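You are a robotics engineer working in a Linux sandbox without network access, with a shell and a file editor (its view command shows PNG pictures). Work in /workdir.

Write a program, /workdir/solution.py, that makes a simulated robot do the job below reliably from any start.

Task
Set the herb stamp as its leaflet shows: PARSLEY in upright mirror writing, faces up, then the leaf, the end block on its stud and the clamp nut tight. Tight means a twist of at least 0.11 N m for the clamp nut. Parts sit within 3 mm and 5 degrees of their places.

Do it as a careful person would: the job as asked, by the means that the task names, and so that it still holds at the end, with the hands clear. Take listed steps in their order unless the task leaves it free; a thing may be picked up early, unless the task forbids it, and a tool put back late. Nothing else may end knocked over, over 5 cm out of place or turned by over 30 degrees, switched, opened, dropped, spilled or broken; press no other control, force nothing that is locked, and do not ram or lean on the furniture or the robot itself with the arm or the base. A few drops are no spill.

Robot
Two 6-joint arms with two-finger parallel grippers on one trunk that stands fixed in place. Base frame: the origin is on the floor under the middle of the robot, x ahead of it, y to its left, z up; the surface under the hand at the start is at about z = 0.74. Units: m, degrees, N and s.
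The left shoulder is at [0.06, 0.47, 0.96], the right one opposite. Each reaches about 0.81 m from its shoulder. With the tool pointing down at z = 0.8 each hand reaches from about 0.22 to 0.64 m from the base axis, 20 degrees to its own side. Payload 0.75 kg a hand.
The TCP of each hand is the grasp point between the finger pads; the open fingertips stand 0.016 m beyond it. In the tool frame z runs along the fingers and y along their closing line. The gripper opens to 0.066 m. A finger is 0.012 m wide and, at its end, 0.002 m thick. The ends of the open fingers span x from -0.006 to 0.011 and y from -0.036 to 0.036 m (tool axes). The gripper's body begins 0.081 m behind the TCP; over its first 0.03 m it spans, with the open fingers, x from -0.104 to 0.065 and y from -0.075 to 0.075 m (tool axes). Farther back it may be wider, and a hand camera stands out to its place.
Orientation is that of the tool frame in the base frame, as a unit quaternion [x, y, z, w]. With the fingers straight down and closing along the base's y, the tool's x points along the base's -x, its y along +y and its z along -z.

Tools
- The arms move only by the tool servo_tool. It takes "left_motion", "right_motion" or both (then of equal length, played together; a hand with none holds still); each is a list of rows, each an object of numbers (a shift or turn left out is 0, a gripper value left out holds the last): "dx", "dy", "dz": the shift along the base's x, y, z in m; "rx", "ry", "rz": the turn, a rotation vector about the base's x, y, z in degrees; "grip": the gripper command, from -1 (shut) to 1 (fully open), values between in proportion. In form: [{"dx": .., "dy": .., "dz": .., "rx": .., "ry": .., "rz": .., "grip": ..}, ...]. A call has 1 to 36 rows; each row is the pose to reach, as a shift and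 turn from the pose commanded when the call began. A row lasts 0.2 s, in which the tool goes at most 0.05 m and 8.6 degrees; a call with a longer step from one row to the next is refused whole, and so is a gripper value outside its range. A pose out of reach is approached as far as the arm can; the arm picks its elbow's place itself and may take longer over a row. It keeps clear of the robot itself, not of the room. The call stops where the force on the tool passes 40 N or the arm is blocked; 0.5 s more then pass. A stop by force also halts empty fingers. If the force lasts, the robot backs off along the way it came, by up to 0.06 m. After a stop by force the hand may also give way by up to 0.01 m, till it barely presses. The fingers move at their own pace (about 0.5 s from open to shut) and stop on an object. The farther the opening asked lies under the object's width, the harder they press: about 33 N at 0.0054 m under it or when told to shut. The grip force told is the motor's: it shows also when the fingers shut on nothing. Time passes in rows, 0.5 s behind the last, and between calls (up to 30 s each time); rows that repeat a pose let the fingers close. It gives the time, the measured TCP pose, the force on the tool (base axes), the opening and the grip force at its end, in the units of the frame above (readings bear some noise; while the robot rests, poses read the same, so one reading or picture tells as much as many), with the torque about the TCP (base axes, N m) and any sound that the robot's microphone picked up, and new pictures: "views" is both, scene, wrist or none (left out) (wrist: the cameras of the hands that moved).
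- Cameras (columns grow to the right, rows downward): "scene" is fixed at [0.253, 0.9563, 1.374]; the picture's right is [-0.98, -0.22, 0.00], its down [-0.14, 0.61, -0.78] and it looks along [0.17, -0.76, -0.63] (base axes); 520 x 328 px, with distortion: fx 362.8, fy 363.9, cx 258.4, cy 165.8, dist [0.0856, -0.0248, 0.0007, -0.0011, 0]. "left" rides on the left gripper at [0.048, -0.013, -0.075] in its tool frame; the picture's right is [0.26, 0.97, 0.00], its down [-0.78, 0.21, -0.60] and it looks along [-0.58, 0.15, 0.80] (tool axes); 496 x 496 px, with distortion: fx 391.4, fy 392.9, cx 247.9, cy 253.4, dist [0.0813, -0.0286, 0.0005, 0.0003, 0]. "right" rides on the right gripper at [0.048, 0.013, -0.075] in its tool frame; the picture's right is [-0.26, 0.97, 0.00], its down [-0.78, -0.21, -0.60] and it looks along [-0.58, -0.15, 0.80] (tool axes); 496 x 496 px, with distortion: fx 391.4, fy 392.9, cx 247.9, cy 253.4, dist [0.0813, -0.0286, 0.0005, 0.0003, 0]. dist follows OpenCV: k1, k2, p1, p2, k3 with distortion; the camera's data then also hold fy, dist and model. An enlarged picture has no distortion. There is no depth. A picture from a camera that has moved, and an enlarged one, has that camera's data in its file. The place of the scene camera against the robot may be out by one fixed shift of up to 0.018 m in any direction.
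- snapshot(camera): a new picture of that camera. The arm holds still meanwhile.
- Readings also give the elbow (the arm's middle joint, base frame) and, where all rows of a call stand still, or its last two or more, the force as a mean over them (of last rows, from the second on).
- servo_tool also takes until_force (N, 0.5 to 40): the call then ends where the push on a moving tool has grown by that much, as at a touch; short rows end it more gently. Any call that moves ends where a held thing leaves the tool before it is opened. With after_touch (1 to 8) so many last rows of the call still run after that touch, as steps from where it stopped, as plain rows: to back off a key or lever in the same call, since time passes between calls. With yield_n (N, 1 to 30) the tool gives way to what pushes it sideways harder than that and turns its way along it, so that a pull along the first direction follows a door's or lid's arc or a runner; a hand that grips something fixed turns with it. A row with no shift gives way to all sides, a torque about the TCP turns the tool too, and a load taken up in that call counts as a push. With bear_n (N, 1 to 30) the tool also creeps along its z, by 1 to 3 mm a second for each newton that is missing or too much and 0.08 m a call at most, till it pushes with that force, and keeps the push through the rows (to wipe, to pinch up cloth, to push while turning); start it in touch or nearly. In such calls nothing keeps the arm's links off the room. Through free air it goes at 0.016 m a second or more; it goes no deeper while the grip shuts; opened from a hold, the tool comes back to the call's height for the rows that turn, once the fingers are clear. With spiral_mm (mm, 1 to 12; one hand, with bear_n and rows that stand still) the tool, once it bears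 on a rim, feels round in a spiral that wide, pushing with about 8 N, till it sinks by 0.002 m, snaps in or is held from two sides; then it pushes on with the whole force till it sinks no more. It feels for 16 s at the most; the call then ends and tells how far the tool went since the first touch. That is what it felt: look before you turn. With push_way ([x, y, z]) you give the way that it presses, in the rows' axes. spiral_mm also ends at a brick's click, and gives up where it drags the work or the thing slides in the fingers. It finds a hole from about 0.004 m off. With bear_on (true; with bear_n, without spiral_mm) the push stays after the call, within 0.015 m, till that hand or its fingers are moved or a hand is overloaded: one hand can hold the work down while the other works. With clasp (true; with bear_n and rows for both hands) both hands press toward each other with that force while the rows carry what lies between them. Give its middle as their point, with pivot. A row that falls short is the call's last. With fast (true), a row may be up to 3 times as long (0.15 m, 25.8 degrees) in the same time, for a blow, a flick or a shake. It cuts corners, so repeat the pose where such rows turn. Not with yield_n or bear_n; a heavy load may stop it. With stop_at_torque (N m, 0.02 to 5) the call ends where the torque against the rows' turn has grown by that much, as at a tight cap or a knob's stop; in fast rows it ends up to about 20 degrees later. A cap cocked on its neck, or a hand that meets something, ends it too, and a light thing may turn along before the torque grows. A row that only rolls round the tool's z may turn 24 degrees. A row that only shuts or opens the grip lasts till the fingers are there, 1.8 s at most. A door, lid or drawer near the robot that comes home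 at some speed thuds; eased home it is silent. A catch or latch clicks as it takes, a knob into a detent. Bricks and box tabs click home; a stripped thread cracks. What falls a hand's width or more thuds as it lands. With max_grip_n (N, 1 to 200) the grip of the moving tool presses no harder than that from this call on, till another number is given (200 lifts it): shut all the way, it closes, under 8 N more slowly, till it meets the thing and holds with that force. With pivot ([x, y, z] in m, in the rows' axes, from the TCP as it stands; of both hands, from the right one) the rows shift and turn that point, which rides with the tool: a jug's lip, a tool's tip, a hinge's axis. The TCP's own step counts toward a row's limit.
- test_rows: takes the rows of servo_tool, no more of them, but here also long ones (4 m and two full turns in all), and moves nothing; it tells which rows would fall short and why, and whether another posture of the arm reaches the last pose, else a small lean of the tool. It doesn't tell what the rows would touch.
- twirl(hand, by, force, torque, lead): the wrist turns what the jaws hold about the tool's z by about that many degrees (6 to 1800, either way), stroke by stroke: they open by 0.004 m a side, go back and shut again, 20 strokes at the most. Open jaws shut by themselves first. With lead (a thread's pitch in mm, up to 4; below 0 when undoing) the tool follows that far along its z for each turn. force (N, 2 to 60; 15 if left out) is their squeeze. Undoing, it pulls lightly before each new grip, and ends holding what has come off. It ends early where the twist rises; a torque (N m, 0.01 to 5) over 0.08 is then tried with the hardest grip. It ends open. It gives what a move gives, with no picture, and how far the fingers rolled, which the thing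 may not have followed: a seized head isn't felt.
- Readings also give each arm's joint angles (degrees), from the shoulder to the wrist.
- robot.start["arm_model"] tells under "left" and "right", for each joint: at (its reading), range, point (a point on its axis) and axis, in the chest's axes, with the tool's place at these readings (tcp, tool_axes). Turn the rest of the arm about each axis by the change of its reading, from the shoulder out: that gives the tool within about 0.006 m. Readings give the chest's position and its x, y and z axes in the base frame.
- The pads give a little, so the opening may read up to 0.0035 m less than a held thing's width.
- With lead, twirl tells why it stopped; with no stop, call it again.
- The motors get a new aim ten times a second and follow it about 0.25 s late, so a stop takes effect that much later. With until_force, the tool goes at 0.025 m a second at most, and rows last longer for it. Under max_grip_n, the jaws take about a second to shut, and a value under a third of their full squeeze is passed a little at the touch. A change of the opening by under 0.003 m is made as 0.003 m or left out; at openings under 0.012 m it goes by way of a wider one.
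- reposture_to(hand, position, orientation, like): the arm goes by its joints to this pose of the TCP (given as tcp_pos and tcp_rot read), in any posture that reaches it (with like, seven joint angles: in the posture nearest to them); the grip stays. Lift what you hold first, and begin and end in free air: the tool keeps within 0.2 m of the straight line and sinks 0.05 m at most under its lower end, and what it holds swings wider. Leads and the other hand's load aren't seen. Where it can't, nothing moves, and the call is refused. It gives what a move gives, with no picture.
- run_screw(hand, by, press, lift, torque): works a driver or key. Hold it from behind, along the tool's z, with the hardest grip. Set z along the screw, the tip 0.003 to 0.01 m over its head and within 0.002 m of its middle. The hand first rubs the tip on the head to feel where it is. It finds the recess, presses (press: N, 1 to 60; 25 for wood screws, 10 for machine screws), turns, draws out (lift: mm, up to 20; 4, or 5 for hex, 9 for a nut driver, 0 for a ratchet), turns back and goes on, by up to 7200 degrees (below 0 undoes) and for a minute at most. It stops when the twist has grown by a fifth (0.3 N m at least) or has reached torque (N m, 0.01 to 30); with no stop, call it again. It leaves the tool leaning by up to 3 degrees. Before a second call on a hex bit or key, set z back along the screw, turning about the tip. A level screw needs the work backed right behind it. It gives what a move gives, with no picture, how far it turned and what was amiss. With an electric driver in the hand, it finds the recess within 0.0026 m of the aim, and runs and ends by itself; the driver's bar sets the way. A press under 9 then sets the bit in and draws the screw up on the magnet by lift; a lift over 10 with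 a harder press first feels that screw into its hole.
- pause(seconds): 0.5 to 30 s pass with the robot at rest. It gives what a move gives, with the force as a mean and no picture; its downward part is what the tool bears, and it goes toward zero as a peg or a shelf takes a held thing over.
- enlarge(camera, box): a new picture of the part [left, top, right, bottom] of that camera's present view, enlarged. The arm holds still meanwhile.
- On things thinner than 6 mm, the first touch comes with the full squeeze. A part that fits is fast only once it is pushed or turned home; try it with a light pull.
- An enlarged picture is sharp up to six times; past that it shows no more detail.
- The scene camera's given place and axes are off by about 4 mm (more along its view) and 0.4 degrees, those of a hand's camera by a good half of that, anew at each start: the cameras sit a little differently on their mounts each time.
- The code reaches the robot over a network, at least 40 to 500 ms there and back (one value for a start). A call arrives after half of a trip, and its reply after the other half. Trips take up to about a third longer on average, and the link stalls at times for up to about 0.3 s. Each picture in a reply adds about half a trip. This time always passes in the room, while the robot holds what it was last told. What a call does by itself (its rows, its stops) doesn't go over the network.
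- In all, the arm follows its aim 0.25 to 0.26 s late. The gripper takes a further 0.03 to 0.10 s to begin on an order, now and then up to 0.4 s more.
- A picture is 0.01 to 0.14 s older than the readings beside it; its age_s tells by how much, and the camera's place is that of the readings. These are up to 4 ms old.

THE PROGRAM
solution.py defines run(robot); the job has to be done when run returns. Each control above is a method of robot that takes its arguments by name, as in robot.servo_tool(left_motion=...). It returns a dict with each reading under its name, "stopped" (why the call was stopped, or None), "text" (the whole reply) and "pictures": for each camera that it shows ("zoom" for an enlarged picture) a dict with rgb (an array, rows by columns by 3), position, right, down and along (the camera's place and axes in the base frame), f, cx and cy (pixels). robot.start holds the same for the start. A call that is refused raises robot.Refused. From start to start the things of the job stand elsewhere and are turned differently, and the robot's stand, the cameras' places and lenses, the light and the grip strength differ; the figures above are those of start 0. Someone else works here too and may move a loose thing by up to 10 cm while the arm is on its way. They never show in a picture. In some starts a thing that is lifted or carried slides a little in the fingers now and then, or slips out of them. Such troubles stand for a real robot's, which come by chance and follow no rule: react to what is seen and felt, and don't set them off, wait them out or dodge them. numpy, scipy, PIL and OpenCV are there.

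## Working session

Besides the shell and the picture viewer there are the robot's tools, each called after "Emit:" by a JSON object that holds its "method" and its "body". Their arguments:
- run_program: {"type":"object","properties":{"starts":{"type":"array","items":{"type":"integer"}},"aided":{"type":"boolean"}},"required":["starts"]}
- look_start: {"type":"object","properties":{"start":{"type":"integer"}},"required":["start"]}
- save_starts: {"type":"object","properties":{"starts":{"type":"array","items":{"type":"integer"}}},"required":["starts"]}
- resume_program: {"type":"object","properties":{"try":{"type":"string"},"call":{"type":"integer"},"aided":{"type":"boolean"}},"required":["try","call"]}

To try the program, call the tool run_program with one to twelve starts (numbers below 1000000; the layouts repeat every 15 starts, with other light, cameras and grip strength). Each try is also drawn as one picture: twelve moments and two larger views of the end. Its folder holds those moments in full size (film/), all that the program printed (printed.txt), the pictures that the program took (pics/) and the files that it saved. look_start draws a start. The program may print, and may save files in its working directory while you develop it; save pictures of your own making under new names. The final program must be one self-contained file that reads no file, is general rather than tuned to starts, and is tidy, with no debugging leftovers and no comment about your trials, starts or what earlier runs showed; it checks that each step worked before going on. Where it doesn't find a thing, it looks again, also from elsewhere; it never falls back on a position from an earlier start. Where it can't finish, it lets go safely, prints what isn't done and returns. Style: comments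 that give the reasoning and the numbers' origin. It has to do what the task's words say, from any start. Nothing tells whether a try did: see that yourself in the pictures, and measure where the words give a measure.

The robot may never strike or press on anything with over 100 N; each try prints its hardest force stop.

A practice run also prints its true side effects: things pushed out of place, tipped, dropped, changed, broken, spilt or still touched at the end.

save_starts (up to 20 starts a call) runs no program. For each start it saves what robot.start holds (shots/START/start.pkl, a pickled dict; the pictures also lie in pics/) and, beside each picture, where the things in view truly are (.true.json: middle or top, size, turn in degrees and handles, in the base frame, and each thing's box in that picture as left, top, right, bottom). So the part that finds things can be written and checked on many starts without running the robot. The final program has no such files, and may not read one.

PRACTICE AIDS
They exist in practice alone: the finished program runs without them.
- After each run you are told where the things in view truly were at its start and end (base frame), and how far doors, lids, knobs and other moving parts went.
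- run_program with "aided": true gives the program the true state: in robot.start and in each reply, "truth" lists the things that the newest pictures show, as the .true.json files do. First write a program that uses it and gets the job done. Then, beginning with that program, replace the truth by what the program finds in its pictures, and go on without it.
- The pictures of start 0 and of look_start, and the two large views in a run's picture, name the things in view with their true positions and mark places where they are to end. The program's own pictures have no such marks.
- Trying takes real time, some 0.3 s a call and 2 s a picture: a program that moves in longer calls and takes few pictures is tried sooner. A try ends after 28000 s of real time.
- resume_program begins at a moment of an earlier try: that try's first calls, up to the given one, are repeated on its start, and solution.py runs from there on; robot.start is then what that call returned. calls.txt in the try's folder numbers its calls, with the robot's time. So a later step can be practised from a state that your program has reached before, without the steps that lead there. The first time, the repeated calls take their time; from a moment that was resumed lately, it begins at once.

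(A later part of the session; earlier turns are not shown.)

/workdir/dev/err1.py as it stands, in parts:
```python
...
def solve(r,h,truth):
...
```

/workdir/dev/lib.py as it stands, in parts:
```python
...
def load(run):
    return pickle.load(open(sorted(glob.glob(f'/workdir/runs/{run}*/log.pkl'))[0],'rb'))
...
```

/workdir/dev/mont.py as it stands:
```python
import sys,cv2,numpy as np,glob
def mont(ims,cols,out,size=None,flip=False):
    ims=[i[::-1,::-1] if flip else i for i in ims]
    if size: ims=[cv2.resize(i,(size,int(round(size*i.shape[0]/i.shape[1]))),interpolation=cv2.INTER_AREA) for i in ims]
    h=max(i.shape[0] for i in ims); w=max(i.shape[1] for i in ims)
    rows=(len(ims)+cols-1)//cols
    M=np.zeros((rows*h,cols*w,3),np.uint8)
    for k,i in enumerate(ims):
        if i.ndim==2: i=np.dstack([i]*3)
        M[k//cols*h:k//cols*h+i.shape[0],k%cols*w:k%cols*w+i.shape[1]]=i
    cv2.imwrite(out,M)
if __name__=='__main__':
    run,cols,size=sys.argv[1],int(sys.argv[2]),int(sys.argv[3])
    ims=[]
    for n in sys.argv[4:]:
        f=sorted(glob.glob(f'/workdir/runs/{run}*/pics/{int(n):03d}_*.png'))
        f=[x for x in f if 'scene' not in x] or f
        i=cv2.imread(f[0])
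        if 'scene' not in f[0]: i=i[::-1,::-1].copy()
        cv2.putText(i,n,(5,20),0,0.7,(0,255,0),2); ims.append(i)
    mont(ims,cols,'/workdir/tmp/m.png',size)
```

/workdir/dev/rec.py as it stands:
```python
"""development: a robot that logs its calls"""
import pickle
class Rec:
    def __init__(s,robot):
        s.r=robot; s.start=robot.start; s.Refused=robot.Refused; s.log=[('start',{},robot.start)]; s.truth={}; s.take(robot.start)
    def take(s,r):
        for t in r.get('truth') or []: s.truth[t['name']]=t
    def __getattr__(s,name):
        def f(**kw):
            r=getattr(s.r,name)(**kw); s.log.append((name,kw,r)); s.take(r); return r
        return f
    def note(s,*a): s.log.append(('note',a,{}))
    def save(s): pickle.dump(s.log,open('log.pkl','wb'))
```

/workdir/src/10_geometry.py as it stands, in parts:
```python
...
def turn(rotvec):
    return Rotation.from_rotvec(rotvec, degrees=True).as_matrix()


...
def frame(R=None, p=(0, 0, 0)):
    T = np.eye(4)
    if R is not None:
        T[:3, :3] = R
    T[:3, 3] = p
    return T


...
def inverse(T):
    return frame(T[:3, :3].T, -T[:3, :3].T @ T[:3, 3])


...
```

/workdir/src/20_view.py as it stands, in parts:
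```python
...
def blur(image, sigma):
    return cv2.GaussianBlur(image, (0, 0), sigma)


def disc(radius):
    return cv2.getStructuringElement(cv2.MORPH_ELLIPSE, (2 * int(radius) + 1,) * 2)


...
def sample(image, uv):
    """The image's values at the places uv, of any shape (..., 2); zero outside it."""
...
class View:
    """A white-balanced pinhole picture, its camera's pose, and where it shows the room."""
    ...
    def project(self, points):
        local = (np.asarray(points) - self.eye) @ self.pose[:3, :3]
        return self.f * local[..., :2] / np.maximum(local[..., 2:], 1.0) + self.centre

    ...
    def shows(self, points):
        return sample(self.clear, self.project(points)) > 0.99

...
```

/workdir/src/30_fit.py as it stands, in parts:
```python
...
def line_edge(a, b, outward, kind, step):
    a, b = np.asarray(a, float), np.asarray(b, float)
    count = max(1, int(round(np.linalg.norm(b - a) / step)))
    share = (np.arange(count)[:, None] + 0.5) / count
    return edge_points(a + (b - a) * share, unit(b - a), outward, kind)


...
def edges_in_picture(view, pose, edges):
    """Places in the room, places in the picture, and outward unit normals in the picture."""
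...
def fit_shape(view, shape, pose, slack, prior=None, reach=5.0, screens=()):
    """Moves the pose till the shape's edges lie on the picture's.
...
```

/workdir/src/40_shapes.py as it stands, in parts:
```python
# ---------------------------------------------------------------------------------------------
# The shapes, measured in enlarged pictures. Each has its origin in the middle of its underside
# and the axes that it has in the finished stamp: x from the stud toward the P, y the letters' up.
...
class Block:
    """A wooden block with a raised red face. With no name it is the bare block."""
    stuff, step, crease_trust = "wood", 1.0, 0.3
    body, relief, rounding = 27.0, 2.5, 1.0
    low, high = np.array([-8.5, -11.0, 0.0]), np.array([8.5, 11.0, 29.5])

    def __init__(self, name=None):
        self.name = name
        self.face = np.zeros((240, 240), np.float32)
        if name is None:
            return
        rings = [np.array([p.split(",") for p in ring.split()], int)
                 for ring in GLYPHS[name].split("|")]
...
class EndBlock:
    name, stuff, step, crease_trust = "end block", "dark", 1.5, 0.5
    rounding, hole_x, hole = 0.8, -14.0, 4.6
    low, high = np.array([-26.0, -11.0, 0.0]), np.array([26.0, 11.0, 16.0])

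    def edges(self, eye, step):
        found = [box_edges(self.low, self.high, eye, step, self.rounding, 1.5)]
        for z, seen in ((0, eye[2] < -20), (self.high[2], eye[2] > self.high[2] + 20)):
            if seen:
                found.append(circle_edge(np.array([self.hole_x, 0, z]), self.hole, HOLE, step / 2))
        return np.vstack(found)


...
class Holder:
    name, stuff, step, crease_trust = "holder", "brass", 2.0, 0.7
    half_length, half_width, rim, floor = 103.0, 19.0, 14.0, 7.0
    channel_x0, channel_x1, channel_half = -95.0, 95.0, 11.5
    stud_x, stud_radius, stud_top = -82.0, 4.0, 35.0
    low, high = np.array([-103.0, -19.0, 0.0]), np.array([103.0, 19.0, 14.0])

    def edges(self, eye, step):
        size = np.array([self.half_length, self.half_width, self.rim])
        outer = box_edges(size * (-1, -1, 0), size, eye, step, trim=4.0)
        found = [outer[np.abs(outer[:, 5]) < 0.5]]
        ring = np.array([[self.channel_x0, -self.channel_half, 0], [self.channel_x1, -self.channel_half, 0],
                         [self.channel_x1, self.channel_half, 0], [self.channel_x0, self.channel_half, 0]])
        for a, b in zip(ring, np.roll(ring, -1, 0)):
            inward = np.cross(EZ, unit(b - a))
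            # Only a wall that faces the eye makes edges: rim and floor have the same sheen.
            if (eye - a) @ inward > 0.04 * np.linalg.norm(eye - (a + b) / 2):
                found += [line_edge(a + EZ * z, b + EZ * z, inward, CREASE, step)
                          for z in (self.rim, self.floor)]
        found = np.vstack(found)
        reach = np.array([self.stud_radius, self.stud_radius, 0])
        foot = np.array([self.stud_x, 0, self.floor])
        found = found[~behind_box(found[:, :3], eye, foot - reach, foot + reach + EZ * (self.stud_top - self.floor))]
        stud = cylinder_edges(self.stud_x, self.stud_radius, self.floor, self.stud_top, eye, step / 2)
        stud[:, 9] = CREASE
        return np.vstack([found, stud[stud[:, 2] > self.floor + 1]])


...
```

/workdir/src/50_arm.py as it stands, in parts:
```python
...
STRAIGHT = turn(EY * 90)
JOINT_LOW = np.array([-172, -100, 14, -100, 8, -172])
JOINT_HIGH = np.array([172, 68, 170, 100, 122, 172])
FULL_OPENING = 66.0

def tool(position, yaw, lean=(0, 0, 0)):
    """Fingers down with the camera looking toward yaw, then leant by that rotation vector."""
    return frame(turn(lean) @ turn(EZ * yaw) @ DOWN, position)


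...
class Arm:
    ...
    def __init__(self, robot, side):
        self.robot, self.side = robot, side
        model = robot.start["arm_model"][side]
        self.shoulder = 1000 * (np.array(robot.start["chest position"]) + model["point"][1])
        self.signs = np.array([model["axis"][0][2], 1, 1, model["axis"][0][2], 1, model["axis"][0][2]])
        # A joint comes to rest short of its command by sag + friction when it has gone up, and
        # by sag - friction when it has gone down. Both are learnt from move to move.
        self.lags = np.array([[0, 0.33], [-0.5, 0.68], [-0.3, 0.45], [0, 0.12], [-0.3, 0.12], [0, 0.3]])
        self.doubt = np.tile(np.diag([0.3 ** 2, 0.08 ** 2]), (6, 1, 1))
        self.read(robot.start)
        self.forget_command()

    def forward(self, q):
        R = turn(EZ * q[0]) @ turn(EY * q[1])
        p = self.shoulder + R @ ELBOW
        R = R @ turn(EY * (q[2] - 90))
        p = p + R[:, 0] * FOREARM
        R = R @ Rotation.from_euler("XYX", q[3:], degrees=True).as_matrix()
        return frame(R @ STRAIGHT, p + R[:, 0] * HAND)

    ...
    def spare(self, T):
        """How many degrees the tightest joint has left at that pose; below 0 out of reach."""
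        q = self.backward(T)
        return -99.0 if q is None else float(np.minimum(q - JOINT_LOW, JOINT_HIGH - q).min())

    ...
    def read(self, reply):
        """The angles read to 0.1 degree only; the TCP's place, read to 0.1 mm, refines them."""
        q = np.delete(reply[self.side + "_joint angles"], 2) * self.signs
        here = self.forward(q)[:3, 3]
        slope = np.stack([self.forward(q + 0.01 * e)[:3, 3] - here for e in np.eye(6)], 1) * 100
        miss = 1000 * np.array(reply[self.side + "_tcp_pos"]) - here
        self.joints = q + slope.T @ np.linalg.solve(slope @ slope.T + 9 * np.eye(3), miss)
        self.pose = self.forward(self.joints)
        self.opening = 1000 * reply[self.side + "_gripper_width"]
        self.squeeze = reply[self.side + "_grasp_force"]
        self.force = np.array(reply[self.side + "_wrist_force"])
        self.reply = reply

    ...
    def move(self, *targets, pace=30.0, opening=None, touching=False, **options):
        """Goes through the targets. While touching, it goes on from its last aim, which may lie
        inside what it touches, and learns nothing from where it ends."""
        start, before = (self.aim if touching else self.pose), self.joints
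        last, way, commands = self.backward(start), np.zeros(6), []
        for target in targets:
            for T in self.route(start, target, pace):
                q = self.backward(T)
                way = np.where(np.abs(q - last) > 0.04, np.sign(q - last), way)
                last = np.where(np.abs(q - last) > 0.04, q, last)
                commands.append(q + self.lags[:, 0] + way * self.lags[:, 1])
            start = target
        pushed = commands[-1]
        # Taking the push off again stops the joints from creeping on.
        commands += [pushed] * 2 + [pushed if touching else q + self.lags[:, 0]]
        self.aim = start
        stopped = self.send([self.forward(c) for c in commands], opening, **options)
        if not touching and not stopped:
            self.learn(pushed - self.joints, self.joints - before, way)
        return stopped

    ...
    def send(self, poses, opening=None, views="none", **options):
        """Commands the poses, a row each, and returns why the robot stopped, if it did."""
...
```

```bash
cd /workdir; python3 - <<'E'
s=open('src/50_arm.py').read()
s=s.replace('''JOINT_LOW = np.array([-172, -100, 14, -100, 8, -172])''','''JOINT_LOW = np.array([-172, -100, 22, -100, 10, -170])''').replace("JOINT_HIGH = np.array([172, 68, 170, 100, 122, 172])","JOINT_HIGH = np.array([172, 100, 170, 100, 122, 170])")
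s=s.replace("JOINT_HIGH = np.array([172, 100,","JOINT_HIGH = np.array([172, 68,")
s=s.replace('''        self.read(robot.start)
''','''        # What has to be added to the joints' readings to give their true angles.
        self.offsets = np.zeros(6)
        self.read(robot.start)
''')
s=s.replace('''        return -99.0 if q is None else float(np.minimum(q - JOINT_LOW, JOINT_HIGH - q).min())''','''        if q is None:
            return -99.0
        return float(np.minimum(q - self.offsets - JOINT_LOW, JOINT_HIGH - q + self.offsets).min())''')
s=s.replace('''        self.joints = q + slope.T @ np.linalg.solve(slope @ slope.T + 9 * np.eye(3), miss)
        self.pose = self.forward(self.joints)
''','''        self.joints = q + slope.T @ np.linalg.solve(slope @ slope.T + 9 * np.eye(3), miss)
        self.pose = self.forward(self.joints + self.offsets)
''')
s=s.replace('''                commands.append(q + self.lags[:, 0] + way * self.lags[:, 1])
''','''                resting = q - self.offsets + self.lags[:, 0]
                commands.append(resting + way * self.lags[:, 1])
''').replace("[pushed if touching else q + self.lags[:, 0]]","[pushed if touching else resting]")
open('src/50_arm.py','w').write(s)
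s=open('src/40_shapes.py').read()
s=s.replace("27.0, 2.5, 1.0","27.25, 2.5, 0.6").replace("[8.5, 11.0, 29.5]","[8.5, 11.0, 29.75]").replace("0.8, -14.0, 4.6","0.8, -12.0, 4.8")
s=s.replace("103.0, 19.0, 14.0, 7.0","103.0, 19.0, 14.0, 8.0").replace("-82.0, 4.0, 35.0","-83.0, 4.0, 35.0")
open('src/40_shapes.py','w').write(s)
E
cat > src/60_hand.py <<'E'


# ---------------------------------------------------------------------------------------------
# The hand and its camera
# ---------------------------------------------------------------------------------------------

# A finger's outline in the tool's axes, measured in the hand's pictures, y from its inner face:
# the corners of its tip, and the directions of the two edges that run back from there.
TIP_NEAR, TIP_FAR = np.array([9.1, 0.1, 16.5]), np.array([-0.7, 0.0, 16.2])
TIP_OUTER = TIP_NEAR + (0, 1.6, 0)
BACK_NEAR, BACK_FAR = np.array([0.21, 0.40, -1.0]), np.array([-0.35, 0.10, -1.0])


def on_both_fingers(points, opening):
    return [(np.asarray(points, float) + (0, opening / 2, 0)) * (1, side, 1) for side in (1, -1)]


class OpenFingers:
    step, crease_trust = 1.0, 1.0

    def edges(self, eye, step):
        one = np.vstack([line_edge(TIP_NEAR - EX, TIP_FAR + EX, -EY, RIM, 0.7),
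                         line_edge(TIP_OUTER + 3 * BACK_NEAR, TIP_OUTER + 18 * BACK_NEAR, EX, RIM, 1),
                         line_edge(TIP_FAR + 2 * BACK_FAR, TIP_FAR + 30 * BACK_FAR, -EY, RIM, 2)])
        one[:, 1] += FULL_OPENING / 2
        return np.vstack([one, one * (1, -1, 1, 1, -1, 1, 1, -1, 1, 1)])


class Hand(Arm):
    """An arm with its camera."""

    def __init__(self, robot, side):
        super().__init__(robot, side)
        camera = robot.start["pictures"][side]
        axes = np.array([camera["right"], camera["down"], camera["along"]]).T
        self.mount = inverse(self.pose) @ frame(Rotation.from_matrix(axes).as_matrix(),
                                                1000 * np.array(camera["position"]))
        self.f, self.centre, self.size = camera["f"], (camera["cx"], camera["cy"]), camera["rgb"].shape[1::-1]
        lens = [np.array([[self.f, 0, camera["cx"]], [0, fy, camera["cy"]], [0, 0, 1]])
                for fy in (camera.get("fy", self.f), self.f)]
        self.straighten = cv2.initUndistortRectifyMap(
            lens[0], np.array(camera.get("dist", np.zeros(5))), None, lens[1], self.size, cv2.CV_32FC1)
        self.inside = cv2.erode(cv2.remap(np.ones(self.size[::-1], np.float32), *self.straighten,
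                                          cv2.INTER_NEAREST), disc(2), borderValue=0)
        self.gains = np.ones(3, np.float32)
        self.held = None

    def clear_of_fingers(self, opening, margin=2):
        """Which pixels show the room."""
        hidden, lens = np.zeros(self.size[::-1], np.uint8), View(None, self.f, self.centre, self.mount, None)
        outline = [TIP_NEAR, TIP_FAR, TIP_OUTER, TIP_OUTER + 75 * BACK_NEAR, TIP_FAR + 75 * BACK_FAR,
                   TIP_FAR + 75 * BACK_FAR + (20, 25, 0)]
        for finger in on_both_fingers(outline, opening):
            cv2.fillConvexPoly(hidden, cv2.convexHull(np.round(lens.project(finger)).astype(np.int32)), 1)
        return self.inside * (1 - cv2.dilate(hidden, disc(margin)))

    def shoot(self):
        """A picture without distortion, with the joints' readings and the opening at the time."""
        self.send([self.command], views="wrist")
        rgb = self.reply["pictures"][self.side]["rgb"].astype(np.float32)
        return np.clip(cv2.remap(rgb, *self.straighten, cv2.INTER_CUBIC), 0, 255), self.joints, self.opening

    def develop(self, shot):
        rgb, joints, opening = shot
        view = View(rgb * self.gains, self.f, self.centre,
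                    self.forward(joints + self.offsets) @ self.mount, self.clear_of_fingers(opening))
        view.hand, view.joints = self, joints
        return view

    def look(self):
        return self.develop(self.shoot())

    def calibrate_camera(self, shots):
        """Takes the white balance from the grey table and the camera's seat from the open fingers.

        In the mean of several pictures the room blurs away and the fingers stay sharp."""
        mean = np.mean([shot[0] for shot in shots], axis=0)
        table = np.median(mean[:self.size[1] // 2][self.clear_of_fingers(FULL_OPENING, 20)[:self.size[1] // 2] > 0], axis=0)
        self.gains = (table.mean() / table).astype(np.float32)
        view, fingers = View(mean, self.f, self.centre, self.mount, self.inside), OpenFingers()
        light = blur(np.log(mean.mean(2) + 10), 2.0)

        def contrast(pose):
            _, uv, normal = edges_in_picture(view, pose, edges)
            return np.tanh(2 * (sample(light, uv + 3 * normal) - sample(light, uv - 3 * normal))).sum()

        # The seat differs by a few millimetres from the one that is told.
        edges, span = fingers.edges(None, None), np.arange(-9, 9.1, 1.0)
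        tries = (frame(None, self.mount[:3, :3] @ d) for d in itertools.product(span, span, span[::3]))
        fit = fit_shape(view, fingers, max(tries, key=contrast), (5, 5, 5, 0.2, 0.2, 0.2), reach=6.0)
        self.mount = inverse(fit.pose) @ self.mount
        return fit.support > 0.5
E
cat > dev/sw1.py <<'E'
from lib import *
import time
class R: start=pickle.load(open('/workdir/shots/0/start.pkl','rb'))
hands=[Hand(R,s) for s in('left','right')]
cells=np.array([(x,y,TABLE+15) for x in range(260,801,20) for y in range(-480,661,20)],float)
cells=cells[np.min([np.hypot(*(cells-h.shoulder)[:,:2].T) for h in hands],0)<745]
for z,margin,rng,obl in ((990,30,440,45),(1020,30,450,45),(1020,25,460,48),(1050,25,480,48)):
    t=time.time(); C=[]
    for h in hands:
        clear=cv2.erode(h.clear_of_fingers(66),disc(margin),borderValue=0)
        for b,r,yo,lean in itertools.product(range(-90,91,10),range(240,600,50),(-50,-25,0,25,50),(-20,-5,10)):
            p=h.shoulder*(1,1,0)+turn(EZ*b)@(r,0,z); T=tool(p,b+yo,turn(EZ*(b+yo))@(0,-lean,0))
            if not(240<p[0]<600) or h.spare(T)<3: continue
            v=View(None,h.f,h.centre,T@h.mount,clear); d=cells-v.eye; n=np.linalg.norm(d,axis=1)
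            C.append((h.side,p.round(),b+yo,lean,v.shows(cells)&(n<rng)&(-d[:,2]/n>np.cos(np.radians(obl)))))
    M=np.array([c[4] for c in C]); left=np.ones(len(cells),bool); out=[]
    while True:
        g=(M&left).sum(1); k=g.argmax()
        if g[k]<3: break
        left&=~M[k]; out.append((C[k][0][0],int(g[k])))
    print(z,margin,len(C),len(cells),len(out),out,left.sum(),time.time()-t)
E
cd dev; python3 sw1.py
```

```text
990 30 2364 1483 17 [('l', 226), ('r', 223), ('l', 208), ('l', 192), ('r', 114), ('l', 105), ('l', 86), ('r', 84), ('r', 80), ('l', 53), ('l', 45), ('r', 23), ('l', 16), ('l', 11), ('r', 6), ('l', 4), ('l', 3)] 4 1.4262027740478516
1020 30 2172 1483 18 [('l', 229), ('r', 224), ('l', 204), ('l', 196), ('r', 110), ('l', 97), ('r', 92), ('l', 84), ('r', 61), ('l', 50), ('r', 37), ('l', 29), ('l', 21), ('l', 16), ('l', 9), ('r', 9), ('r', 8), ('r', 3)] 4 1.2934675216674805
1020 25 2172 1483 16 [('l', 254), ('r', 250), ('l', 220), ('r', 204), ('r', 106), ('l', 102), ('r', 83), ('l', 80), ('r', 46), ('l', 45), ('l', 39), ('r', 17), ('l', 13), ('l', 10), ('l', 7), ('r', 3)] 4 1.2552428245544434
1050 25 2094 1483 17 [('l', 271), ('r', 270), ('l', 250), ('r', 165), ('l', 130), ('l', 103), ('l', 83), ('r', 60), ('l', 34), ('r', 33), ('r', 27), ('l', 20), ('l', 13), ('l', 6), ('l', 6), ('l', 6), ('r', 5)] 1 1.2396953105926514
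```

```bash
cd /workdir; cat > solution.py <<'E'
import sys; sys.path.insert(0,'/workdir/dev')
from lib import *
from rec import Rec
def run(robot):
    robot=Rec(robot); hands=[Hand(robot,s) for s in('left','right')]
    cells=np.array([(x,y,TABLE+15) for x in range(260,801,20) for y in range(-480,661,20)],float)
    cells=cells[np.min([np.hypot(*(cells-h.shoulder)[:,:2].T) for h in hands],0)<745]
    C=[]
    for h in hands:
        clear=cv2.erode(h.clear_of_fingers(66),disc(25),borderValue=0)
        for b,r,yo,lean in itertools.product(range(-90,91,10),range(240,600,50),(-50,-25,0,25,50),(-20,-5,10)):
            p=h.shoulder*(1,1,0)+turn(EZ*b)@(r,0,980); T=tool(p,b+yo,turn(EZ*(b+yo))@(0,-lean,0))
            if not(240<p[0]<600) or h.spare(T)<3: continue
            v=View(None,h.f,h.centre,T@h.mount,clear); d=cells-v.eye; n=np.linalg.norm(d,axis=1)
            C.append((h,T,v.shows(cells)&(n<430)&(-d[:,2]/n>np.cos(np.radians(45)))))
    M=np.array([c[2] for c in C]); left=np.ones(len(cells),bool); out=[]
    while True:
        g=(M&left).sum(1); k=g.argmax()
        if g[k]<8: break
        left&=~M[k]; out.append(C[k])
    shots=[]
    hands[0].move(tool((260,600,980),0))
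    for h in hands[::-1]:
        for _,T,_ in sorted([c for c in out if c[0] is h],key=lambda c:-abs(c[1][1,3]-h.shoulder[1])*0+c[1][1,3]*(-1 if h.side=='right' else 1)):
            h.move(T); shots.append((h.side,h.shoot()))
        h.move(tool((260,np.sign(h.shoulder[1])*600,980),0))
    pickle.dump((robot.start,[(s,(np.round(a).astype(np.uint8),b,c)) for s,(a,b,c) in shots],robot.truth),open('survey.pkl','wb'))
E
```

```text
(no output)
```

Emit:
{"method": "run_program", "body": {"starts": [105,106,107,108,109,110,111,112,113,114,115,116], "aided": true}}

```text
start 105: the program ran to its end; ended at 82 s after 32 calls; force stops 0; side effects: none; picture: runs/014_start105/film.png
truly, at the start (base frame, m): stamp holder middle [0.312, 0.168, 0.758], turned -68.0 degrees; letter e block middle [0.596, 0.322, 0.755], turned 114.0 degrees; letter s block middle [0.563, 0.14, 0.755], turned 133.0 degrees; letter a block middle [0.551, 0.321, 0.755], turned -51.0 degrees; letter p block middle [0.635, 0.215, 0.762], turned -150.0 degrees; leaf block middle [0.503, 0.616, 0.755], turned -22.0 degrees; letter y block middle [0.432, 0.089, 0.755], turned 146.0 degrees; letter r block middle [0.49, 0.275, 0.755], turned 113.0 degrees; letter l block middle [0.538, 0.21, 0.755], turned -138.0 degrees; end block middle [0.482, 0.178, 0.748], turned 108.0 degrees; clamp nut middle [0.496, -0.024, 0.746], turned -22.0 degrees; thumb nut middle [0.444, -0.12, 0.747], turned -90.0 degrees; thumb nut middle [0.514, -0.11, 0.747], turned -90.0 degrees; press screw middle [0.619, -0.11, 0.776], turned -90.0 degrees; bridge bar middle [0.439, -0.255, 0.746], turned -87.0 degrees; letter t block middle [0.539, 0.429, 0.763], turned -90.0 degrees
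truly, at the end (base frame, m): stamp holder middle [0.312, 0.168, 0.758], turned -68.0 degrees; letter e block middle [0.596, 0.322, 0.755], turned 114.0 degrees; letter s block middle [0.563, 0.14, 0.755], turned 133.0 degrees; letter a block middle [0.551, 0.321, 0.755], turned -51.0 degrees; leaf block middle [0.503, 0.616, 0.755], turned -22.0 degrees; letter y block middle [0.432, 0.089, 0.755], turned 146.0 degrees; letter r block middle [0.49, 0.275, 0.755], turned 113.0 degrees; square die middle [0.464, -0.57, 0.747], turned -90.0 degrees; clover die middle [0.459, -0.49, 0.747], turned -90.0 degrees; letter f block middle [0.487, 0.513, 0.763], turned -90.0 degrees; piston middle [0.541, -0.455, 0.753], turned -90.0 degrees; letter t block middle [0.539, 0.429, 0.763], turned -90.0 degrees; letter board middle [0.539, 0.45, 0.746], turned -90.0 degrees; letter b block middle [0.591, 0.471, 0.763], turned -90.0 degrees; clay slug middle [0.629, -0.515, 0.767], turned -90.0 degrees

start 106: the program ran to its end; ended at 91 s after 37 calls; force stops 0; side effects: none; picture: runs/014_start106/film.png
truly, at the start (base frame, m): stamp holder middle [0.491, 0.045, 0.758], turned 6.0 degrees; letter e block middle [0.579, 0.122, 0.755], turned -44.0 degrees; letter s block middle [0.414, 0.149, 0.755], turned -45.0 degrees; letter a block middle [0.346, 0.181, 0.755], turned 143.0 degrees; letter p block middle [0.402, 0.108, 0.755], turned 12.0 degrees; leaf block middle [0.528, 0.117, 0.755], turned -3.0 degrees; letter y block middle [0.662, 0.36, 0.755], turned 97.0 degrees; letter r block middle [0.416, 0.255, 0.755], turned 37.0 degrees; letter l block middle [0.482, -0.085, 0.755], turned 95.0 degrees; end block middle [0.429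, -0.041, 0.748], turned -166.0 degrees; clamp nut middle [0.466, -0.145, 0.746], turned 164.0 degrees; letter f block middle [0.487, 0.313, 0.763], turned -90.0 degrees; letter t block middle [0.539, 0.229, 0.763], turned -90.0 degrees; letter board middle [0.539, 0.25, 0.746], turned -90.0 degrees; letter b block middle [0.591, 0.271, 0.763], turned -90.0 degrees; letter v block middle [0.591, 0.187, 0.763], turned -90.0 degrees
truly, at the end (base frame, m): stamp holder middle [0.491, 0.045, 0.758], turned 6.0 degrees; letter e block middle [0.579, 0.122, 0.755], turned -44.0 degrees; letter s block middle [0.414, 0.149, 0.755], turned -45.0 degrees; letter a block middle [0.346, 0.181, 0.755], turned 143.0 degrees; letter p block middle [0.402, 0.108, 0.755], turned 12.0 degrees; leaf block middle [0.528, 0.117, 0.755], turned -3.0 degrees; letter y block middle [0.662, 0.36, 0.755], turned 97.0 degrees; letter r block middle [0.416, 0.255, 0.755], turned 37.0 degrees; letter l block middle [0.482, -0.085, 0.755], turned 95.0 degrees; end block middle [0.429, -0.041, 0.748], turned -166.0 degrees; clamp nut middle [0.466, -0.145, 0.746], turned 164.0 degrees; ribbon die middle [0.449, -0.61, 0.747], turned -90.0 degrees; clover die middle [0.459, -0.69, 0.747], turned -90.0 degrees; bridge bar middle [0.439, -0.455, 0.746], turned -87.0 degrees; square die middle [0.464, -0.77, 0.747], turned -90.0 degrees; piston middle [0.541, -0.655, 0.753], turned -90.0 degrees

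start 107: the program ran to its end; ended at 78 s after 33 calls; force stops 0; side effects: none; picture: runs/014_start107/film.png
truly, at the start (base frame, m): stamp holder middle [0.396, -0.064, 0.758], turned -164.0 degrees; letter e block middle [0.427, 0.174, 0.755], turned -78.0 degrees; letter s block middle [0.493, 0.341, 0.755], turned -112.0 degrees; letter a block middle [0.602, -0.142, 0.762], turned -51.0 degrees; letter p block middle [0.403, 0.253, 0.755], turned -110.0 degrees; leaf block middle [0.543, -0.06, 0.755], turned 155.0 degrees; letter y block middle [0.441, -0.168, 0.755], turned 87.0 degrees; letter r block middle [0.646, 0.08, 0.755], turned 172.0 degrees; letter l block middle [0.69, 0.17, 0.755], turned 34.0 degrees; end block middle [0.332, 0.039, 0.748], turned 90.0 degrees; clamp nut middle [0.49, -0.297, 0.746], turned -120.0 degrees; letter f block middle [0.487, 0.213, 0.763], turned -90.0 degrees; letter t block middle [0.539, 0.129, 0.763], turned -90.0 degrees; letter board middle [0.539, 0.15, 0.746], turned -90.0 degrees; letter b block middle [0.591, 0.171, 0.763], turned -90.0 degrees; letter v block middle [0.591, 0.087, 0.763], turned -90.0 degrees
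truly, at the end (base frame, m): stamp holder middle [0.396, -0.064, 0.758], turned -164.0 degrees; letter e block middle [0.427, 0.174, 0.755], turned -78.0 degrees; letter s block middle [0.493, 0.341, 0.755], turned -112.0 degrees; letter a block middle [0.602, -0.142, 0.762], turned -51.0 degrees; letter p block middle [0.403, 0.253, 0.755], turned -110.0 degrees; leaf block middle [0.543, -0.06, 0.755], turned 155.0 degrees; letter y block middle [0.441, -0.168, 0.755], turned 87.0 degrees; letter r block middle [0.646, 0.08, 0.755], turned 172.0 degrees; letter l block middle [0.69, 0.17, 0.755], turned 34.0 degrees; end block middle [0.332, 0.039, 0.748], turned 90.0 degrees; clamp nut middle [0.49, -0.297, 0.746], turned -120.0 degrees; bridge bar middle [0.439, -0.555, 0.746], turned -87.0 degrees; ribbon die middle [0.449, -0.71, 0.747], turned -90.0 degrees; thumb nut middle [0.444, -0.42, 0.747], turned -90.0 degrees; clover die middle [0.459, -0.79, 0.747], turned -90.0 degrees; thumb nut middle [0.514, -0.41, 0.747], turned -90.0 degrees

start 108: the program ran to its end; ended at 95 s after 34 calls; force stops 0; side effects: none; picture: runs/014_start108/film.png
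truly, at the start (base frame, m): stamp holder middle [0.373, -0.034, 0.758], turned 15.0 degrees; letter e block middle [0.77, 0.401, 0.755], turned 93.0 degrees; letter s block middle [0.582, 0.121, 0.755], turned 75.0 degrees; letter a block middle [0.657, 0.107, 0.755], turned 134.0 degrees; letter p block middle [0.564, 0.057, 0.755], turned 13.0 degrees; leaf block middle [0.429, 0.321, 0.755], turned -29.0 degrees; letter y block middle [0.354, 0.199, 0.755], turned 16.0 degrees; letter r block middle [0.706, 0.337, 0.755], turned -153.0 degrees; letter l block middle [0.379, 0.324, 0.755], turned -140.0 degrees; end block middle [0.399, 0.106, 0.748], turned -77.0 degrees; clamp nut middle [0.564, 0.173, 0.746], turned -60.0 degrees; letter f block middle [0.537, 0.363, 0.763], turned -90.0 degrees; letter t block middle [0.589, 0.279, 0.763], turned -90.0 degrees; letter board middle [0.589, 0.3, 0.746], turned -90.0 degrees; letter v block middle [0.641, 0.237, 0.763], turned -90.0 degrees; letter b block middle [0.641, 0.321, 0.763], turned -90.0 degrees
truly, at the end (base frame, m): stamp holder middle [0.373, -0.034, 0.758], turned 15.0 degrees; letter e block middle [0.77, 0.401, 0.755], turned 93.0 degrees; letter s block middle [0.582, 0.121, 0.755], turned 75.0 degrees; letter a block middle [0.657, 0.107, 0.755], turned 134.0 degrees; letter p block middle [0.564, 0.057, 0.755], turned 13.0 degrees; leaf block middle [0.429, 0.321, 0.755], turned -29.0 degrees; letter y block middle [0.354, 0.199, 0.755], turned 16.0 degrees; letter r block middle [0.706, 0.337, 0.755], turned -153.0 degrees; end block middle [0.399, 0.106, 0.748], turned -77.0 degrees; clamp nut middle [0.564, 0.173, 0.746], turned -60.0 degrees; ribbon die middle [0.499, -0.56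, 0.747], turned -90.0 degrees; clover die middle [0.509, -0.64, 0.747], turned -90.0 degrees; square die middle [0.514, -0.72, 0.747], turned -90.0 degrees; bridge bar middle [0.489, -0.405, 0.746], turned -87.0 degrees; piston middle [0.591, -0.605, 0.753], turned -90.0 degrees; letter f block middle [0.537, 0.363, 0.763], turned -90.0 degrees

start 109: the program ran to its end; ended at 78 s after 32 calls; force stops 0; side effects: none; picture: runs/014_start109/film.png
truly, at the start (base frame, m): stamp holder middle [0.421, -0.127, 0.758], turned 54.0 degrees; letter e block middle [0.48, 0.019, 0.755], turned -106.0 degrees; letter s block middle [0.54, -0.02, 0.755], turned 97.0 degrees; letter a block middle [0.403, 0.25, 0.755], turned 26.0 degrees; letter p block middle [0.382, 0.14, 0.755], turned 60.0 degrees; leaf block middle [0.585, -0.03, 0.755], turned -172.0 degrees; letter y block middle [0.443, 0.31, 0.755], turned -89.0 degrees; letter r block middle [0.741, 0.21, 0.755], turned 173.0 degrees; letter l block middle [0.595, -0.114, 0.755], turned 108.0 degrees; end block middle [0.551, -0.184, 0.748], turned 88.0 degrees; clamp nut middle [0.461, -0.301, 0.746], turned -90.0 degrees; thumb nut middle [0.444, -0.42, 0.747], turned -90.0 degrees; thumb nut middle [0.514, -0.41, 0.747], turned -90.0 degrees; press screw middle [0.619, -0.41, 0.776], turned -90.0 degrees; screw holder middle [0.619, -0.41, 0.757], turned -90.0 degrees; herb marker middle [0.659, -0.115, 0.743], turned -86.0 degrees
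truly, at the end (base frame, m): stamp holder middle [0.421, -0.127, 0.758], turned 54.0 degrees; letter e block middle [0.48, 0.019, 0.755], turned -106.0 degrees; letter s block middle [0.54, -0.02, 0.755], turned 97.0 degrees; letter a block middle [0.403, 0.25, 0.755], turned 26.0 degrees; letter p block middle [0.382, 0.14, 0.755], turned 60.0 degrees; leaf block middle [0.585, -0.03, 0.755], turned -172.0 degrees; letter y block middle [0.443, 0.31, 0.755], turned -89.0 degrees; letter r block middle [0.741, 0.21, 0.755], turned 173.0 degrees; letter l block middle [0.595, -0.114, 0.755], turned 108.0 degrees; end block middle [0.551, -0.184, 0.748], turned 88.0 degrees; clamp nut middle [0.461, -0.301, 0.746], turned -90.0 degrees; bridge bar middle [0.439, -0.555, 0.746], turned -87.0 degrees; ribbon die middle [0.449, -0.71, 0.747], turned -90.0 degrees; thumb nut middle [0.444, -0.42, 0.747], turned -90.0 degrees; clover die middle [0.459, -0.79, 0.747], turned -90.0 degrees; thumb nut middle [0.514, -0.41, 0.747], turned -90.0 degrees

start 110: the program ran to its end; ended at 94 s after 36 calls; force stops 0; side effects: none; picture: runs/014_start110/film.png
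truly, at the start (base frame, m): stamp holder middle [0.545, -0.002, 0.758], turned -95.0 degrees; letter e block middle [0.343, 0.355, 0.755], turned -5.0 degrees; letter s block middle [0.333, 0.13, 0.755], turned -160.0 degrees; letter a block middle [0.681, 0.263, 0.755], turned -127.0 degrees; letter p block middle [0.518, 0.226, 0.755], turned -151.0 degrees; leaf block middle [0.447, 0.036, 0.755], turned 129.0 degrees; letter y block middle [0.347, 0.178, 0.755], turned 163.0 degrees; letter r block middle [0.417, 0.351, 0.755], turned 3.0 degrees; letter l block middle [0.581, 0.153, 0.748], turned 35.0 degrees; end block middle [0.395, 0.293, 0.748], turned -36.0 degrees; clamp nut middle [0.487, -0.136, 0.746], turned -166.0 degrees; thumb nut middle [0.444, -0.22, 0.747], turned -90.0 degrees; thumb nut middle [0.514, -0.21, 0.747], turned -90.0 degrees; letter t block middle [0.539, 0.329, 0.763], turned -90.0 degrees; letter f block middle [0.487, 0.413, 0.763], turned -90.0 degrees; letter board middle [0.539, 0.35, 0.746], turned -90.0 degrees
truly, at the end (base frame, m): stamp holder middle [0.545, -0.002, 0.758], turned -95.0 degrees; letter e block middle [0.343, 0.355, 0.755], turned -5.0 degrees; letter s block middle [0.333, 0.13, 0.755], turned -160.0 degrees; letter a block middle [0.681, 0.263, 0.755], turned -127.0 degrees; letter p block middle [0.518, 0.226, 0.755], turned -151.0 degrees; leaf block middle [0.447, 0.036, 0.755], turned 129.0 degrees; letter y block middle [0.347, 0.178, 0.755], turned 163.0 degrees; letter r block middle [0.417, 0.351, 0.755], turned 3.0 degrees; letter l block middle [0.581, 0.153, 0.748], turned 35.0 degrees; end block middle [0.395, 0.293, 0.748], turned -36.0 degrees; clamp nut middle [0.487, -0.136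, 0.746], turned -166.0 degrees; clover die middle [0.459, -0.59, 0.747], turned -90.0 degrees; ribbon die middle [0.449, -0.51, 0.747], turned -90.0 degrees; square die middle [0.464, -0.67, 0.747], turned -90.0 degrees; piston middle [0.541, -0.555, 0.753], turned -90.0 degrees; letter f block middle [0.487, 0.413, 0.763], turned -90.0 degrees

start 111: the program ran to its end; ended at 90 s after 36 calls; force stops 0; side effects: none; picture: runs/014_start111/film.png
truly, at the start (base frame, m): stamp holder middle [0.358, -0.041, 0.758], turned 176.0 degrees; letter e block middle [0.651, 0.271, 0.755], turned -145.0 degrees; letter s block middle [0.495, 0.067, 0.755], turned 135.0 degrees; letter a block middle [0.348, 0.146, 0.755], turned 154.0 degrees; letter p block middle [0.442, 0.151, 0.755], turned 99.0 degrees; leaf block middle [0.486, 0.461, 0.755], turned 50.0 degrees; letter y block middle [0.299, 0.232, 0.755], turned 22.0 degrees; letter r block middle [0.402, 0.059, 0.755], turned -55.0 degrees; letter l block middle [0.343, 0.079, 0.755], turned -132.0 degrees; end block middle [0.536, -0.023, 0.748], turned 13.0 degrees; clamp nut middle [0.559, 0.047, 0.746], turned -42.0 degrees; letter f block middle [0.487, 0.363, 0.763], turned -90.0 degrees; letter t block middle [0.539, 0.279, 0.763], turned -90.0 degrees; letter board middle [0.539, 0.3, 0.746], turned -90.0 degrees; letter v block middle [0.591, 0.237, 0.763], turned -90.0 degrees; letter b block middle [0.591, 0.321, 0.763], turned -90.0 degrees
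truly, at the end (base frame, m): stamp holder middle [0.358, -0.041, 0.758], turned 176.0 degrees; letter a block middle [0.348, 0.146, 0.755], turned 154.0 degrees; letter p block middle [0.442, 0.151, 0.755], turned 99.0 degrees; leaf block middle [0.486, 0.461, 0.755], turned 50.0 degrees; letter y block middle [0.299, 0.232, 0.755], turned 22.0 degrees; letter l block middle [0.343, 0.079, 0.755], turned -132.0 degrees; ribbon die middle [0.449, -0.56, 0.747], turned -90.0 degrees; clover die middle [0.459, -0.64, 0.747], turned -90.0 degrees; square die middle [0.464, -0.72, 0.747], turned -90.0 degrees; bridge bar middle [0.439, -0.405, 0.746], turned -87.0 degrees; piston middle [0.541, -0.605, 0.753], turned -90.0 degrees; extruder barrel middle [0.629, -0.57, 0.78], turned -90.0 degrees; clay slug middle [0.629, -0.665, 0.767], turned -90.0 degrees

start 112: the program ran to its end; ended at 97 s after 36 calls; force stops 0; side effects: none; picture: runs/014_start112/film.png
truly, at the start (base frame, m): stamp holder middle [0.564, -0.29, 0.758], turned 82.0 degrees; letter e block middle [0.331, -0.143, 0.755], turned 56.0 degrees; letter s block middle [0.471, 0.164, 0.751], turned 70.0 degrees; letter a block middle [0.523, -0.143, 0.755], turned -93.0 degrees; letter p block middle [0.579, -0.133, 0.755], turned 1.0 degrees; leaf block middle [0.651, 0.208, 0.755], turned 134.0 degrees; letter y block middle [0.38, -0.125, 0.755], turned -43.0 degrees; letter r block middle [0.473, -0.216, 0.755], turned -145.0 degrees; letter l block middle [0.449, -0.077, 0.755], turned -6.0 degrees; end block middle [0.429, -0.374, 0.748], turned 29.0 degrees; clamp nut middle [0.436, -0.308, 0.746], turned 119.0 degrees; letter f block middle [0.487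, 0.113, 0.763], turned -90.0 degrees; letter t block middle [0.539, 0.029, 0.763], turned -90.0 degrees; letter board middle [0.539, 0.05, 0.746], turned -90.0 degrees; letter v block middle [0.591, -0.013, 0.763], turned -90.0 degrees; letter b block middle [0.591, 0.071, 0.763], turned -90.0 degrees
truly, at the end (base frame, m): stamp holder middle [0.564, -0.29, 0.758], turned 82.0 degrees; letter e block middle [0.331, -0.143, 0.755], turned 56.0 degrees; letter s block middle [0.471, 0.164, 0.751], turned 70.0 degrees; letter a block middle [0.523, -0.143, 0.755], turned -93.0 degrees; letter p block middle [0.579, -0.133, 0.755], turned 1.0 degrees; leaf block middle [0.651, 0.208, 0.755], turned 134.0 degrees; letter y block middle [0.38, -0.125, 0.755], turned -43.0 degrees; letter r block middle [0.473, -0.216, 0.755], turned -145.0 degrees; letter l block middle [0.449, -0.077, 0.755], turned -6.0 degrees; end block middle [0.429, -0.374, 0.748], turned 29.0 degrees; clamp nut middle [0.436, -0.308, 0.746], turned 119.0 degrees; bridge bar middle [0.439, -0.655, 0.746], turned -87.0 degrees; thumb nut middle [0.444, -0.52, 0.747], turned -90.0 degrees; thumb nut middle [0.514, -0.51, 0.747], turned -90.0 degrees; ribbon die middle [0.449, -0.81, 0.747], turned -90.0 degrees; clover die middle [0.459, -0.89, 0.747], turned -90.0 degrees

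start 113: the program ran to its end; ended at 92 s after 33 calls; force stops 0; side effects: none; picture: runs/014_start113/film.png
truly, at the start (base frame, m): stamp holder middle [0.327, -0.01, 0.758], turned 83.0 degrees; letter e block middle [0.47, 0.503, 0.755], turned 5.0 degrees; letter s block middle [0.47, 0.116, 0.755], turned -27.0 degrees; letter a block middle [0.531, 0.476, 0.755], turned -34.0 degrees; letter p block middle [0.56, 0.181, 0.755], turned -139.0 degrees; leaf block middle [0.712, 0.416, 0.755], turned 39.0 degrees; letter y block middle [0.506, 0.198, 0.755], turned 45.0 degrees; letter r block middle [0.309, 0.264, 0.755], turned -154.0 degrees; letter l block middle [0.38, 0.167, 0.755], turned 44.0 degrees; end block middle [0.495, -0.077, 0.748], turned -115.0 degrees; clamp nut middle [0.437, 0.023, 0.746], turned -15.0 degrees; letter t block middle [0.539, 0.329, 0.763], turned -90.0 degrees; letter f block middle [0.487, 0.413, 0.763], turned -90.0 degrees; thumb nut middle [0.444, -0.22, 0.747], turned -90.0 degrees; letter board middle [0.539, 0.35, 0.746], turned -90.0 degrees; letter v block middle [0.591, 0.287, 0.763], turned -90.0 degrees
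truly, at the end (base frame, m): stamp holder middle [0.327, -0.01, 0.758], turned 83.0 degrees; letter e block middle [0.47, 0.503, 0.755], turned 5.0 degrees; letter s block middle [0.47, 0.116, 0.755], turned -27.0 degrees; letter a block middle [0.531, 0.476, 0.755], turned -34.0 degrees; letter p block middle [0.56, 0.181, 0.755], turned -139.0 degrees; leaf block middle [0.712, 0.416, 0.755], turned 39.0 degrees; letter y block middle [0.506, 0.198, 0.755], turned 45.0 degrees; letter r block middle [0.309, 0.264, 0.755], turned -154.0 degrees; letter l block middle [0.38, 0.167, 0.755], turned 44.0 degrees; end block middle [0.495, -0.077, 0.748], turned -115.0 degrees; clamp nut middle [0.437, 0.023, 0.746], turned -15.0 degrees; clover die middle [0.459, -0.59, 0.747], turned -90.0 degrees; ribbon die middle [0.449, -0.51, 0.747], turned -90.0 degrees; square die middle [0.464, -0.67, 0.747], turned -90.0 degrees; piston middle [0.541, -0.555, 0.753], turned -90.0 degrees; letter f block middle [0.487, 0.413, 0.763], turned -90.0 degrees

start 114: the program ran to its end; ended at 81 s after 36 calls; force stops 0; side effects: none; picture: runs/014_start114/film.png
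truly, at the start (base frame, m): stamp holder middle [0.379, -0.039, 0.758], turned 149.0 degrees; letter e block middle [0.616, 0.005, 0.755], turned -88.0 degrees; letter s block middle [0.541, 0.328, 0.755], turned 13.0 degrees; letter a block middle [0.656, 0.106, 0.755], turned 19.0 degrees; letter p block middle [0.687, 0.226, 0.755], turned -81.0 degrees; leaf block middle [0.532, -0.178, 0.755], turned 130.0 degrees; letter y block middle [0.682, 0.293, 0.755], turned -134.0 degrees; letter r block middle [0.349, 0.059, 0.755], turned -47.0 degrees; letter l block middle [0.297, 0.11, 0.755], turned -109.0 degrees; end block middle [0.538, -0.073, 0.748], turned -168.0 degrees; clamp nut middle [0.499, -0.29, 0.746], turned 117.0 degrees; letter f block middle [0.487, 0.213, 0.763], turned -90.0 degrees; letter t block middle [0.539, 0.129, 0.763], turned -90.0 degrees; letter v block middle [0.591, 0.087, 0.763], turned -90.0 degrees; letter board middle [0.539, 0.15, 0.746], turned -90.0 degrees; letter b block middle [0.591, 0.171, 0.763], turned -90.0 degrees
truly, at the end (base frame, m): stamp holder middle [0.379, -0.039, 0.758], turned 149.0 degrees; letter e block middle [0.616, 0.005, 0.755], turned -88.0 degrees; letter a block middle [0.656, 0.106, 0.755], turned 19.0 degrees; letter p block middle [0.687, 0.226, 0.755], turned -81.0 degrees; leaf block middle [0.532, -0.178, 0.755], turned 130.0 degrees; letter y block middle [0.682, 0.293, 0.755], turned -134.0 degrees; end block middle [0.538, -0.073, 0.748], turned -168.0 degrees; clamp nut middle [0.499, -0.29, 0.746], turned 117.0 degrees; bridge bar middle [0.439, -0.555, 0.746], turned -87.0 degrees; ribbon die middle [0.449, -0.71, 0.747], turned -90.0 degrees; thumb nut middle [0.444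, -0.42, 0.747], turned -90.0 degrees; clover die middle [0.459, -0.79, 0.747], turned -90.0 degrees; thumb nut middle [0.514, -0.41, 0.747], turned -90.0 degrees; piston middle [0.541, -0.755, 0.753], turned -90.0 degrees; square die middle [0.464, -0.87, 0.747], turned -90.0 degrees; extruder barrel middle [0.629, -0.72, 0.78], turned -90.0 degrees

start 115: the program ran to its end; ended at 99 s after 35 calls; force stops 0; side effects: none; picture: runs/014_start115/film.png
truly, at the start (base frame, m): stamp holder middle [0.488, -0.074, 0.758], turned -111.0 degrees; letter e block middle [0.583, 0.059, 0.755], turned -146.0 degrees; letter s block middle [0.684, 0.329, 0.755], turned 134.0 degrees; letter a block middle [0.455, 0.059, 0.755], turned -130.0 degrees; letter p block middle [0.51, 0.098, 0.755], turned 87.0 degrees; leaf block middle [0.62, 0.437, 0.755], turned 81.0 degrees; letter y block middle [0.344, 0.015, 0.755], turned -140.0 degrees; letter r block middle [0.657, 0.24, 0.755], turned -44.0 degrees; letter l block middle [0.656, 0.188, 0.751], turned -85.0 degrees; clamp nut middle [0.396, 0.079, 0.746], turned -176.0 degrees; letter f block middle [0.487, 0.313, 0.763], turned -90.0 degrees; letter t block middle [0.539, 0.229, 0.763], turned -90.0 degrees; letter board middle [0.539, 0.25, 0.746], turned -90.0 degrees; letter b block middle [0.591, 0.271, 0.763], turned -90.0 degrees; letter v block middle [0.591, 0.187, 0.763], turned -90.0 degrees; thumb nut middle [0.514, -0.31, 0.747], turned -90.0 degrees
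truly, at the end (base frame, m): stamp holder middle [0.488, -0.074, 0.758], turned -111.0 degrees; letter e block middle [0.583, 0.059, 0.755], turned -146.0 degrees; letter s block middle [0.684, 0.329, 0.755], turned 134.0 degrees; letter a block middle [0.455, 0.059, 0.755], turned -130.0 degrees; letter p block middle [0.51, 0.098, 0.755], turned 87.0 degrees; leaf block middle [0.62, 0.437, 0.755], turned 81.0 degrees; letter y block middle [0.344, 0.015, 0.755], turned -140.0 degrees; letter r block middle [0.657, 0.24, 0.755], turned -44.0 degrees; letter l block middle [0.656, 0.188, 0.751], turned -85.0 degrees; end block middle [0.348, 0.27, 0.748], turned -163.0 degrees; clamp nut middle [0.396, 0.079, 0.746], turned -176.0 degrees; ribbon die middle [0.449, -0.61, 0.747], turned -90.0 degrees; clover die middle [0.459, -0.69, 0.747], turned -90.0 degrees; bridge bar middle [0.439, -0.455, 0.746], turned -87.0 degrees; square die middle [0.464, -0.77, 0.747], turned -90.0 degrees; piston middle [0.541, -0.655, 0.753], turned -90.0 degrees

start 116: the program ran to its end; ended at 70 s after 31 calls; force stops 0; side effects: none; picture: runs/014_start116/film.png
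truly, at the start (base frame, m): stamp holder middle [0.517, 0.083, 0.758], turned 9.0 degrees; letter e block middle [0.465, 0.446, 0.755], turned 178.0 degrees; letter s block middle [0.367, 0.085, 0.755], turned -170.0 degrees; letter a block middle [0.768, 0.329, 0.755], turned -155.0 degrees; letter p block middle [0.37, 0.192, 0.755], turned -2.0 degrees; leaf block middle [0.405, 0.243, 0.755], turned 146.0 degrees; letter y block middle [0.638, 0.161, 0.755], turned 153.0 degrees; letter r block middle [0.685, 0.176, 0.755], turned 121.0 degrees; letter l block middle [0.452, 0.328, 0.755], turned 66.0 degrees; end block middle [0.432, -0.015, 0.748], turned 52.0 degrees; clamp nut middle [0.608, -0.042, 0.746], turned -44.0 degrees; letter f block middle [0.537, 0.363, 0.763], turned -90.0 degrees; thumb nut middle [0.494, -0.27, 0.747], turned -90.0 degrees; letter t block middle [0.589, 0.279, 0.763], turned -90.0 degrees; letter board middle [0.589, 0.3, 0.746], turned -90.0 degrees; letter v block middle [0.641, 0.237, 0.763], turned -90.0 degrees
truly, at the end (base frame, m): stamp holder middle [0.517, 0.083, 0.758], turned 9.0 degrees; letter e block middle [0.465, 0.446, 0.755], turned 178.0 degrees; letter s block middle [0.367, 0.085, 0.755], turned -170.0 degrees; letter p block middle [0.37, 0.192, 0.755], turned -2.0 degrees; leaf block middle [0.405, 0.243, 0.755], turned 146.0 degrees; letter y block middle [0.638, 0.161, 0.755], turned 153.0 degrees; letter l block middle [0.452, 0.328, 0.755], turned 66.0 degrees; end block middle [0.432, -0.015, 0.748], turned 52.0 degrees; ribbon die middle [0.499, -0.56, 0.747], turned -90.0 degrees; clover die middle [0.509, -0.64, 0.747], turned -90.0 degrees; square die middle [0.514, -0.72, 0.747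], turned -90.0 degrees; bridge bar middle [0.489, -0.405, 0.746], turned -87.0 degrees; piston middle [0.591, -0.605, 0.753], turned -90.0 degrees
```

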